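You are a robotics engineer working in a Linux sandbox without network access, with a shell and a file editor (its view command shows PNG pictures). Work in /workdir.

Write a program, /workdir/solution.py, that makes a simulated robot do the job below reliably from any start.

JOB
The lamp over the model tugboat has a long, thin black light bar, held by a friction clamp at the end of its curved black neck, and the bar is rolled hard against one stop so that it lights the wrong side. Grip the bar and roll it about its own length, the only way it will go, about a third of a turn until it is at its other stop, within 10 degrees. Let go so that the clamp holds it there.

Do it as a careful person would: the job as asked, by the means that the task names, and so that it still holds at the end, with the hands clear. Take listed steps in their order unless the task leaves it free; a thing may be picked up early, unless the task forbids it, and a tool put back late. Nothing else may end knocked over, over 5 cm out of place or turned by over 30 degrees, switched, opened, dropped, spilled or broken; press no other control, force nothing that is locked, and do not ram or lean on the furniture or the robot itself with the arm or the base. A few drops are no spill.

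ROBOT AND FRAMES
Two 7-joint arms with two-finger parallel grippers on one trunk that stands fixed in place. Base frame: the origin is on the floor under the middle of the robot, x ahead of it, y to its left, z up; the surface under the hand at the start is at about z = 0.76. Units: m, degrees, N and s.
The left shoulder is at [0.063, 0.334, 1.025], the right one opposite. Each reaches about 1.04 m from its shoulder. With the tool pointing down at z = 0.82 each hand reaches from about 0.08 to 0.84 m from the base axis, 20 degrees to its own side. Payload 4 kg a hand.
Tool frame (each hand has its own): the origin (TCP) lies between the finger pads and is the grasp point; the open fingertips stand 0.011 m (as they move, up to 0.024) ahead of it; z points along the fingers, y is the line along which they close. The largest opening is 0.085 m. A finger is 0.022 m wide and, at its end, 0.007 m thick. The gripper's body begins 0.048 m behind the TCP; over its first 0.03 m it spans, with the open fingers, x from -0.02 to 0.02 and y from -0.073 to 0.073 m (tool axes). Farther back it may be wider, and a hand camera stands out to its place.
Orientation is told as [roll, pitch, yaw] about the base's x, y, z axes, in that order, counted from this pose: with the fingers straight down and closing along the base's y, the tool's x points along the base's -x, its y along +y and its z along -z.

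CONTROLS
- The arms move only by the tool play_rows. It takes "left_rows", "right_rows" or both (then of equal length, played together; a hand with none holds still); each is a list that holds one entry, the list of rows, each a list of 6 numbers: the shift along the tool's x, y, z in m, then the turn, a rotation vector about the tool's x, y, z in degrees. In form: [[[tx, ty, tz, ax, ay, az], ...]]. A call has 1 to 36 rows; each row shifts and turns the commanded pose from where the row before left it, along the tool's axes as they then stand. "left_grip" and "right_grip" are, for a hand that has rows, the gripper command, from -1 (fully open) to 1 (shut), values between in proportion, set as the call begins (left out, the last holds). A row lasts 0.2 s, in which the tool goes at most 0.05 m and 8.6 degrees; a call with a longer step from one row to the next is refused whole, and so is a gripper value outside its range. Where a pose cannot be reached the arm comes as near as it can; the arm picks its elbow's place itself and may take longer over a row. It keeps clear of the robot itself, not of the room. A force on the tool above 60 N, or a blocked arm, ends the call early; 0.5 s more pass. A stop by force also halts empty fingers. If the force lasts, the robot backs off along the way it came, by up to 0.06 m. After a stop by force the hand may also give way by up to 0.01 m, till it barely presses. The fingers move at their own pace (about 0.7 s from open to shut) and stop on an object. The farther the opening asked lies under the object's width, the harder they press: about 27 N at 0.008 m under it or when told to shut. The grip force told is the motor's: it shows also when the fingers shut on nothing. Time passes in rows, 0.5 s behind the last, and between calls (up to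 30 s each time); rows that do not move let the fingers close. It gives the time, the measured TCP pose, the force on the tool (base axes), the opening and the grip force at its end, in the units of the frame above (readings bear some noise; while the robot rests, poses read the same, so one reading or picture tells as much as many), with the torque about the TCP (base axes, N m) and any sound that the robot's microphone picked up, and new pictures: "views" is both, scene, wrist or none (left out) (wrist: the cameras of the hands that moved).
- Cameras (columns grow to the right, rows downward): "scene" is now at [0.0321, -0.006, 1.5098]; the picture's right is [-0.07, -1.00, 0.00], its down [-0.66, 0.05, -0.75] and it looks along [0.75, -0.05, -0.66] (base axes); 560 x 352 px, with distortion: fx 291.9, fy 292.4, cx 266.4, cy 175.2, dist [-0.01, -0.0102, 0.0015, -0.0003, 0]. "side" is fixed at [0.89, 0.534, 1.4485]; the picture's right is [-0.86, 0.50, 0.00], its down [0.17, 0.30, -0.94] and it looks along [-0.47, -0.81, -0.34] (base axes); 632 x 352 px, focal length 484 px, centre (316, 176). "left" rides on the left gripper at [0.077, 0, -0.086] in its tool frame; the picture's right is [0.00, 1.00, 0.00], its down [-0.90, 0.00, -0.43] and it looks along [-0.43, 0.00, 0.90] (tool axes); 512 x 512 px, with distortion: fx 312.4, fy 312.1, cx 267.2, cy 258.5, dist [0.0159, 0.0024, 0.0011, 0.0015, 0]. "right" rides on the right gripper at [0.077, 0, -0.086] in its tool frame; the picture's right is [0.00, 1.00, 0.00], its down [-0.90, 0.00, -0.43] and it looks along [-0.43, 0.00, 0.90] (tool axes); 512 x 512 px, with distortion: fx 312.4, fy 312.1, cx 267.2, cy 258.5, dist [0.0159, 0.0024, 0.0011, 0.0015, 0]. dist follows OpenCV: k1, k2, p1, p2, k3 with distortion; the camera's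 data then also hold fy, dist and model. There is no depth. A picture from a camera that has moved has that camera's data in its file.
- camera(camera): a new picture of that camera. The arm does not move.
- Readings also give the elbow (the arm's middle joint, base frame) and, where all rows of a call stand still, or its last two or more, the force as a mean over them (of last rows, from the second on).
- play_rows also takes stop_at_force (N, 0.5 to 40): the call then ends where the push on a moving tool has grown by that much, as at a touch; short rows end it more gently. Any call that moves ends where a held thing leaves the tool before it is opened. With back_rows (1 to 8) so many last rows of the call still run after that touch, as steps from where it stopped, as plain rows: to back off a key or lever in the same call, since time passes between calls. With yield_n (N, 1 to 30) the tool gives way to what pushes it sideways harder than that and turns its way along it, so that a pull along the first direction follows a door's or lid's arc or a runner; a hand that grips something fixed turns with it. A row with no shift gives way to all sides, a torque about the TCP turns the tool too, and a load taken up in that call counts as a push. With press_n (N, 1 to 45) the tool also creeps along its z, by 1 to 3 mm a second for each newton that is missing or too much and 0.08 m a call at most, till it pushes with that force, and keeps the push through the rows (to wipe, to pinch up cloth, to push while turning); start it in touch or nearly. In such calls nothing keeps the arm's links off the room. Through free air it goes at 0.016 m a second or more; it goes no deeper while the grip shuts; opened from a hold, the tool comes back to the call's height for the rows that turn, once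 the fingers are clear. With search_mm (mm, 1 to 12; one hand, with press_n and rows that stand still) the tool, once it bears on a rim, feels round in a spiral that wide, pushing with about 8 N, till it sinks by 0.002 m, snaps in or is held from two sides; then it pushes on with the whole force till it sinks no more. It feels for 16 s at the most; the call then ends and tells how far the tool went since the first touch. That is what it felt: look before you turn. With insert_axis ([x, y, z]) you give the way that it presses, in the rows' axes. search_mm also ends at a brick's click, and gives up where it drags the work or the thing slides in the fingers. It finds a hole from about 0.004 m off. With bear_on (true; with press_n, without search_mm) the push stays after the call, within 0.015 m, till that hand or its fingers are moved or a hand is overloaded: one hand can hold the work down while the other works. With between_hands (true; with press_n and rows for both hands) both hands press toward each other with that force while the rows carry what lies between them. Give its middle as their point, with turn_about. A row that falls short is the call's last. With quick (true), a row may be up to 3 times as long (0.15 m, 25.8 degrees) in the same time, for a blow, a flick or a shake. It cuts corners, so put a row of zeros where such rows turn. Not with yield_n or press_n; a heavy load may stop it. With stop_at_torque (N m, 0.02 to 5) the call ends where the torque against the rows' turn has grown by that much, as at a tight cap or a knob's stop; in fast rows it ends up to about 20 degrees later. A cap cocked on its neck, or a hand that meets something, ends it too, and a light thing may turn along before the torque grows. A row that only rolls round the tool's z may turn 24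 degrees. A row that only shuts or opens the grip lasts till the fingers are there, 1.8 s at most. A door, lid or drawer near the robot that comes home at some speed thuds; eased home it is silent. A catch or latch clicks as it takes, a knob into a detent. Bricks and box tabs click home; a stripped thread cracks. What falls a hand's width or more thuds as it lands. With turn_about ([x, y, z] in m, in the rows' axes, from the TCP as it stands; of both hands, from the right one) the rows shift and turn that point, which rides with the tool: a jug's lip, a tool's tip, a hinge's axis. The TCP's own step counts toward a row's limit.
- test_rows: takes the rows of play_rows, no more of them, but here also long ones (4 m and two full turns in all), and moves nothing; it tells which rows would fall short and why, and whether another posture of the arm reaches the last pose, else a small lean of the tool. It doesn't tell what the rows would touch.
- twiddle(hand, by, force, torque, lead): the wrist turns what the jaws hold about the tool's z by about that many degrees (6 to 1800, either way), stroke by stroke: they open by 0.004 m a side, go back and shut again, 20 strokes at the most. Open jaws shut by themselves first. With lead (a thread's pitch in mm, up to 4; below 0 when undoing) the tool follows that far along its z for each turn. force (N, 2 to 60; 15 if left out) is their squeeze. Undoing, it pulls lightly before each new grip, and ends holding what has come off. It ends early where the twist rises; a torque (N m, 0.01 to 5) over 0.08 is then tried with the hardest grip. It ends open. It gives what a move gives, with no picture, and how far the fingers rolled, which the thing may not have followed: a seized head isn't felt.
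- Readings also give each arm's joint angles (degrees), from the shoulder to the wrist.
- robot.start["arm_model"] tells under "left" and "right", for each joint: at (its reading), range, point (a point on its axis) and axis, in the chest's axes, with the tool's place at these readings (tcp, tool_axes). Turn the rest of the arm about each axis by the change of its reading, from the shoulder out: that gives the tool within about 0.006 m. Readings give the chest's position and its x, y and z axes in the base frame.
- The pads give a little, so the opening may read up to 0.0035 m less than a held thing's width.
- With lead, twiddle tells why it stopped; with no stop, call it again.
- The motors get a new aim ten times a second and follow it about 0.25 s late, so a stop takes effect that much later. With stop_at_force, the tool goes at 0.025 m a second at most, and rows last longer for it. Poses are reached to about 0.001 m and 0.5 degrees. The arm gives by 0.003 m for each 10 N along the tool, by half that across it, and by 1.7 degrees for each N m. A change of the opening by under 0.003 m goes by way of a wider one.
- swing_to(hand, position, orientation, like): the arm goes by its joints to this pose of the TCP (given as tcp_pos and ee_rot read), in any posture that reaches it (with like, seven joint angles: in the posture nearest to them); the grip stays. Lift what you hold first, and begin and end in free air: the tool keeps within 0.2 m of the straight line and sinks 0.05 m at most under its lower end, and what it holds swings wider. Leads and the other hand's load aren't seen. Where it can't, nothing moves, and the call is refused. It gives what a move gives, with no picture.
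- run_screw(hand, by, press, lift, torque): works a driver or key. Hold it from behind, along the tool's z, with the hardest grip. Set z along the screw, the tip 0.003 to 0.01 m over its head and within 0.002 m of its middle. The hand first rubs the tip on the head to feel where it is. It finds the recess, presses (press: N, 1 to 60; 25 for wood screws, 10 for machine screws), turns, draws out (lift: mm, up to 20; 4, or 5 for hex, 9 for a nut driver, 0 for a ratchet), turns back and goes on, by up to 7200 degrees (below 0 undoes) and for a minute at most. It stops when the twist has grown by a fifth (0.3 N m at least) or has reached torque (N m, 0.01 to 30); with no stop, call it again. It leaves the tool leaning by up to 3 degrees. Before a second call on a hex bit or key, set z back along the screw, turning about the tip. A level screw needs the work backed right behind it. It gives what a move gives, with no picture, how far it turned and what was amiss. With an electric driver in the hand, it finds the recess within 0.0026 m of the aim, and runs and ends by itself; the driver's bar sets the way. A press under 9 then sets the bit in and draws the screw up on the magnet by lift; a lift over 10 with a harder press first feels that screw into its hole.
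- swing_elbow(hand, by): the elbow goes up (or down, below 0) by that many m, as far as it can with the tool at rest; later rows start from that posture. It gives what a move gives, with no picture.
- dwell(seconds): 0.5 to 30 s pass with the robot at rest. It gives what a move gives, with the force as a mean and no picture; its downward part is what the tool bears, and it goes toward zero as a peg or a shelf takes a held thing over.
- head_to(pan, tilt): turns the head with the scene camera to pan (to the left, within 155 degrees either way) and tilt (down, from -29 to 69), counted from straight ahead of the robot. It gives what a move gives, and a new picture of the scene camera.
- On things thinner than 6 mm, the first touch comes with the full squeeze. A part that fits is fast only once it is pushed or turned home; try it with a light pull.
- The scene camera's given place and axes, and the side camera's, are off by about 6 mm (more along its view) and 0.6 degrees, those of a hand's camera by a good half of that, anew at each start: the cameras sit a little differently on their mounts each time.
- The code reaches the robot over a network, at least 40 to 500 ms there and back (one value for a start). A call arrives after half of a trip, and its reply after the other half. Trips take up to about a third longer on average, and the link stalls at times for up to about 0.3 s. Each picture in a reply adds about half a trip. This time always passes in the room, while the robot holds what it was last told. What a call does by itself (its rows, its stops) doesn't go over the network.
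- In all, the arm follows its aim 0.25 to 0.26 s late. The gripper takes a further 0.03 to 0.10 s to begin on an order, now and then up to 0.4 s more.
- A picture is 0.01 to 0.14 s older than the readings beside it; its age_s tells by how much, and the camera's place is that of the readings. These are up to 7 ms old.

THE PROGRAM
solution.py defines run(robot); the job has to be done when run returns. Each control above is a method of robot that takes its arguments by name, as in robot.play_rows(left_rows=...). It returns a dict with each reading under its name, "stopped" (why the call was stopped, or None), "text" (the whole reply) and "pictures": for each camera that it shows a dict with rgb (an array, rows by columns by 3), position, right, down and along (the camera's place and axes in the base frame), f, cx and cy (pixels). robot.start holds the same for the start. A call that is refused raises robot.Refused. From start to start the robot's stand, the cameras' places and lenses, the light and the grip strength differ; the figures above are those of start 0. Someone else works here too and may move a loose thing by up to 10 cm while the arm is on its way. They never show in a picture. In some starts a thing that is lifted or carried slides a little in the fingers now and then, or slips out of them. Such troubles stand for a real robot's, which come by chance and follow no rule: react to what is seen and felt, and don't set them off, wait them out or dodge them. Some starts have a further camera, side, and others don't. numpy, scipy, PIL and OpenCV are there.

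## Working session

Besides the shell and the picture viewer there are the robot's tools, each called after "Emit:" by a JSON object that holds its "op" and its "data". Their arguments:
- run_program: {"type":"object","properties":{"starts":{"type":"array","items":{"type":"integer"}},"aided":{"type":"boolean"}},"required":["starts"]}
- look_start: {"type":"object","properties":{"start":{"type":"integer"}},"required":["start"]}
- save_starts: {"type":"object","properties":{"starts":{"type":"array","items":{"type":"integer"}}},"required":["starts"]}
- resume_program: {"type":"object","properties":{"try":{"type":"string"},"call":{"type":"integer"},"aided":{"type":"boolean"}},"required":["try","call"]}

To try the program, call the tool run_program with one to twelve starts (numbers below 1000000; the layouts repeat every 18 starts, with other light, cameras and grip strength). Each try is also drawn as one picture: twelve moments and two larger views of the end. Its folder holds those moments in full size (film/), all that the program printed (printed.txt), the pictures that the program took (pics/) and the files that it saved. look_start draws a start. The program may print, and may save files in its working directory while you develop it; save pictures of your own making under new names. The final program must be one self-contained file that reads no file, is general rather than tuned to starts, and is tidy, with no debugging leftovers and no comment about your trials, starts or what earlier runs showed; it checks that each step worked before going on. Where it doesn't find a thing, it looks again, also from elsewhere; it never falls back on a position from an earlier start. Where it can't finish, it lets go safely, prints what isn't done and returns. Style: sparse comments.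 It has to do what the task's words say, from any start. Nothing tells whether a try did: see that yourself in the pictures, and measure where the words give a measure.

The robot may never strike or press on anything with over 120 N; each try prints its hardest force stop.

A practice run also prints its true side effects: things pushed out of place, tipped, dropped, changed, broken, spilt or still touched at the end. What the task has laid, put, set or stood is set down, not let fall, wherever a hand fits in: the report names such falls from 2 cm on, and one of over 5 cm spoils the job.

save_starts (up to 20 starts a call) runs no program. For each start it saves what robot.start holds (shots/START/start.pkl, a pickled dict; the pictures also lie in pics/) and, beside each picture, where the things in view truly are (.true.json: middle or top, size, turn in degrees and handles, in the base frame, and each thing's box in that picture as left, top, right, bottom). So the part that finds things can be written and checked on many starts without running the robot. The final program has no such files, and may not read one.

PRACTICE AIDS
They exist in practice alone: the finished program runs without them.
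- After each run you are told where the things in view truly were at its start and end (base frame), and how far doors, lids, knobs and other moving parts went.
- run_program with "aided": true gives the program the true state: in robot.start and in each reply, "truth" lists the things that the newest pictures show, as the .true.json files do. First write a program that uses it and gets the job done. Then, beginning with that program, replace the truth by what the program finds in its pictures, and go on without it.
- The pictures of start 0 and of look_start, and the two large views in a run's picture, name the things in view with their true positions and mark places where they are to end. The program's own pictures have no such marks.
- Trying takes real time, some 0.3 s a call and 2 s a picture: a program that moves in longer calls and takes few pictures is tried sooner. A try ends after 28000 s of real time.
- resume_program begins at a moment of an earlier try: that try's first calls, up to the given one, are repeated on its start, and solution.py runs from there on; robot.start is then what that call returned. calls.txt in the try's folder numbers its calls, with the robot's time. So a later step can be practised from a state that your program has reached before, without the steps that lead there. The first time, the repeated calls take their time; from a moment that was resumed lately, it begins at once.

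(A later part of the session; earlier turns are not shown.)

View /workdir/runs/013_start20014/film.png

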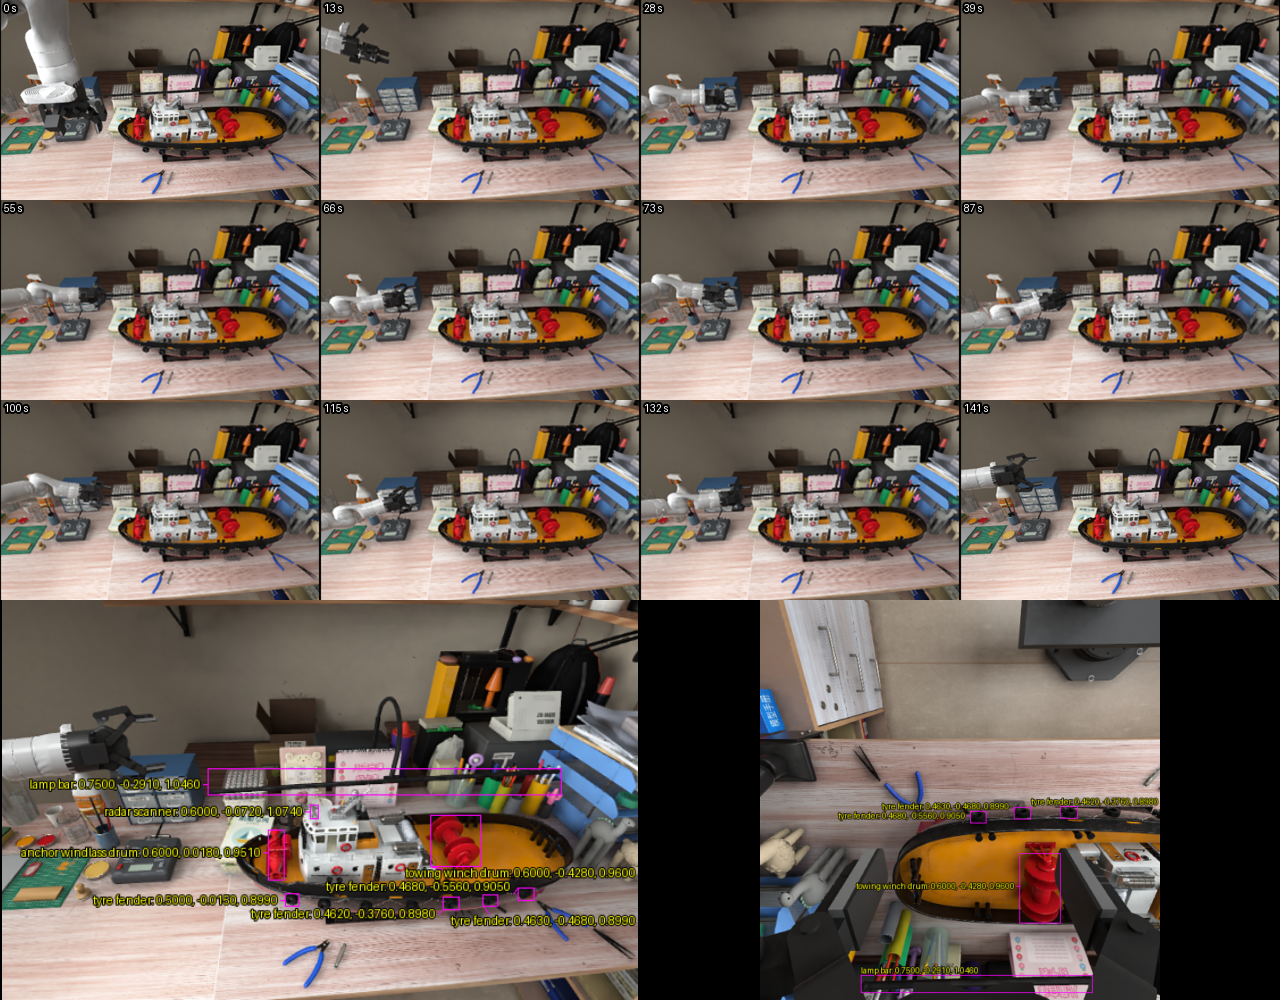

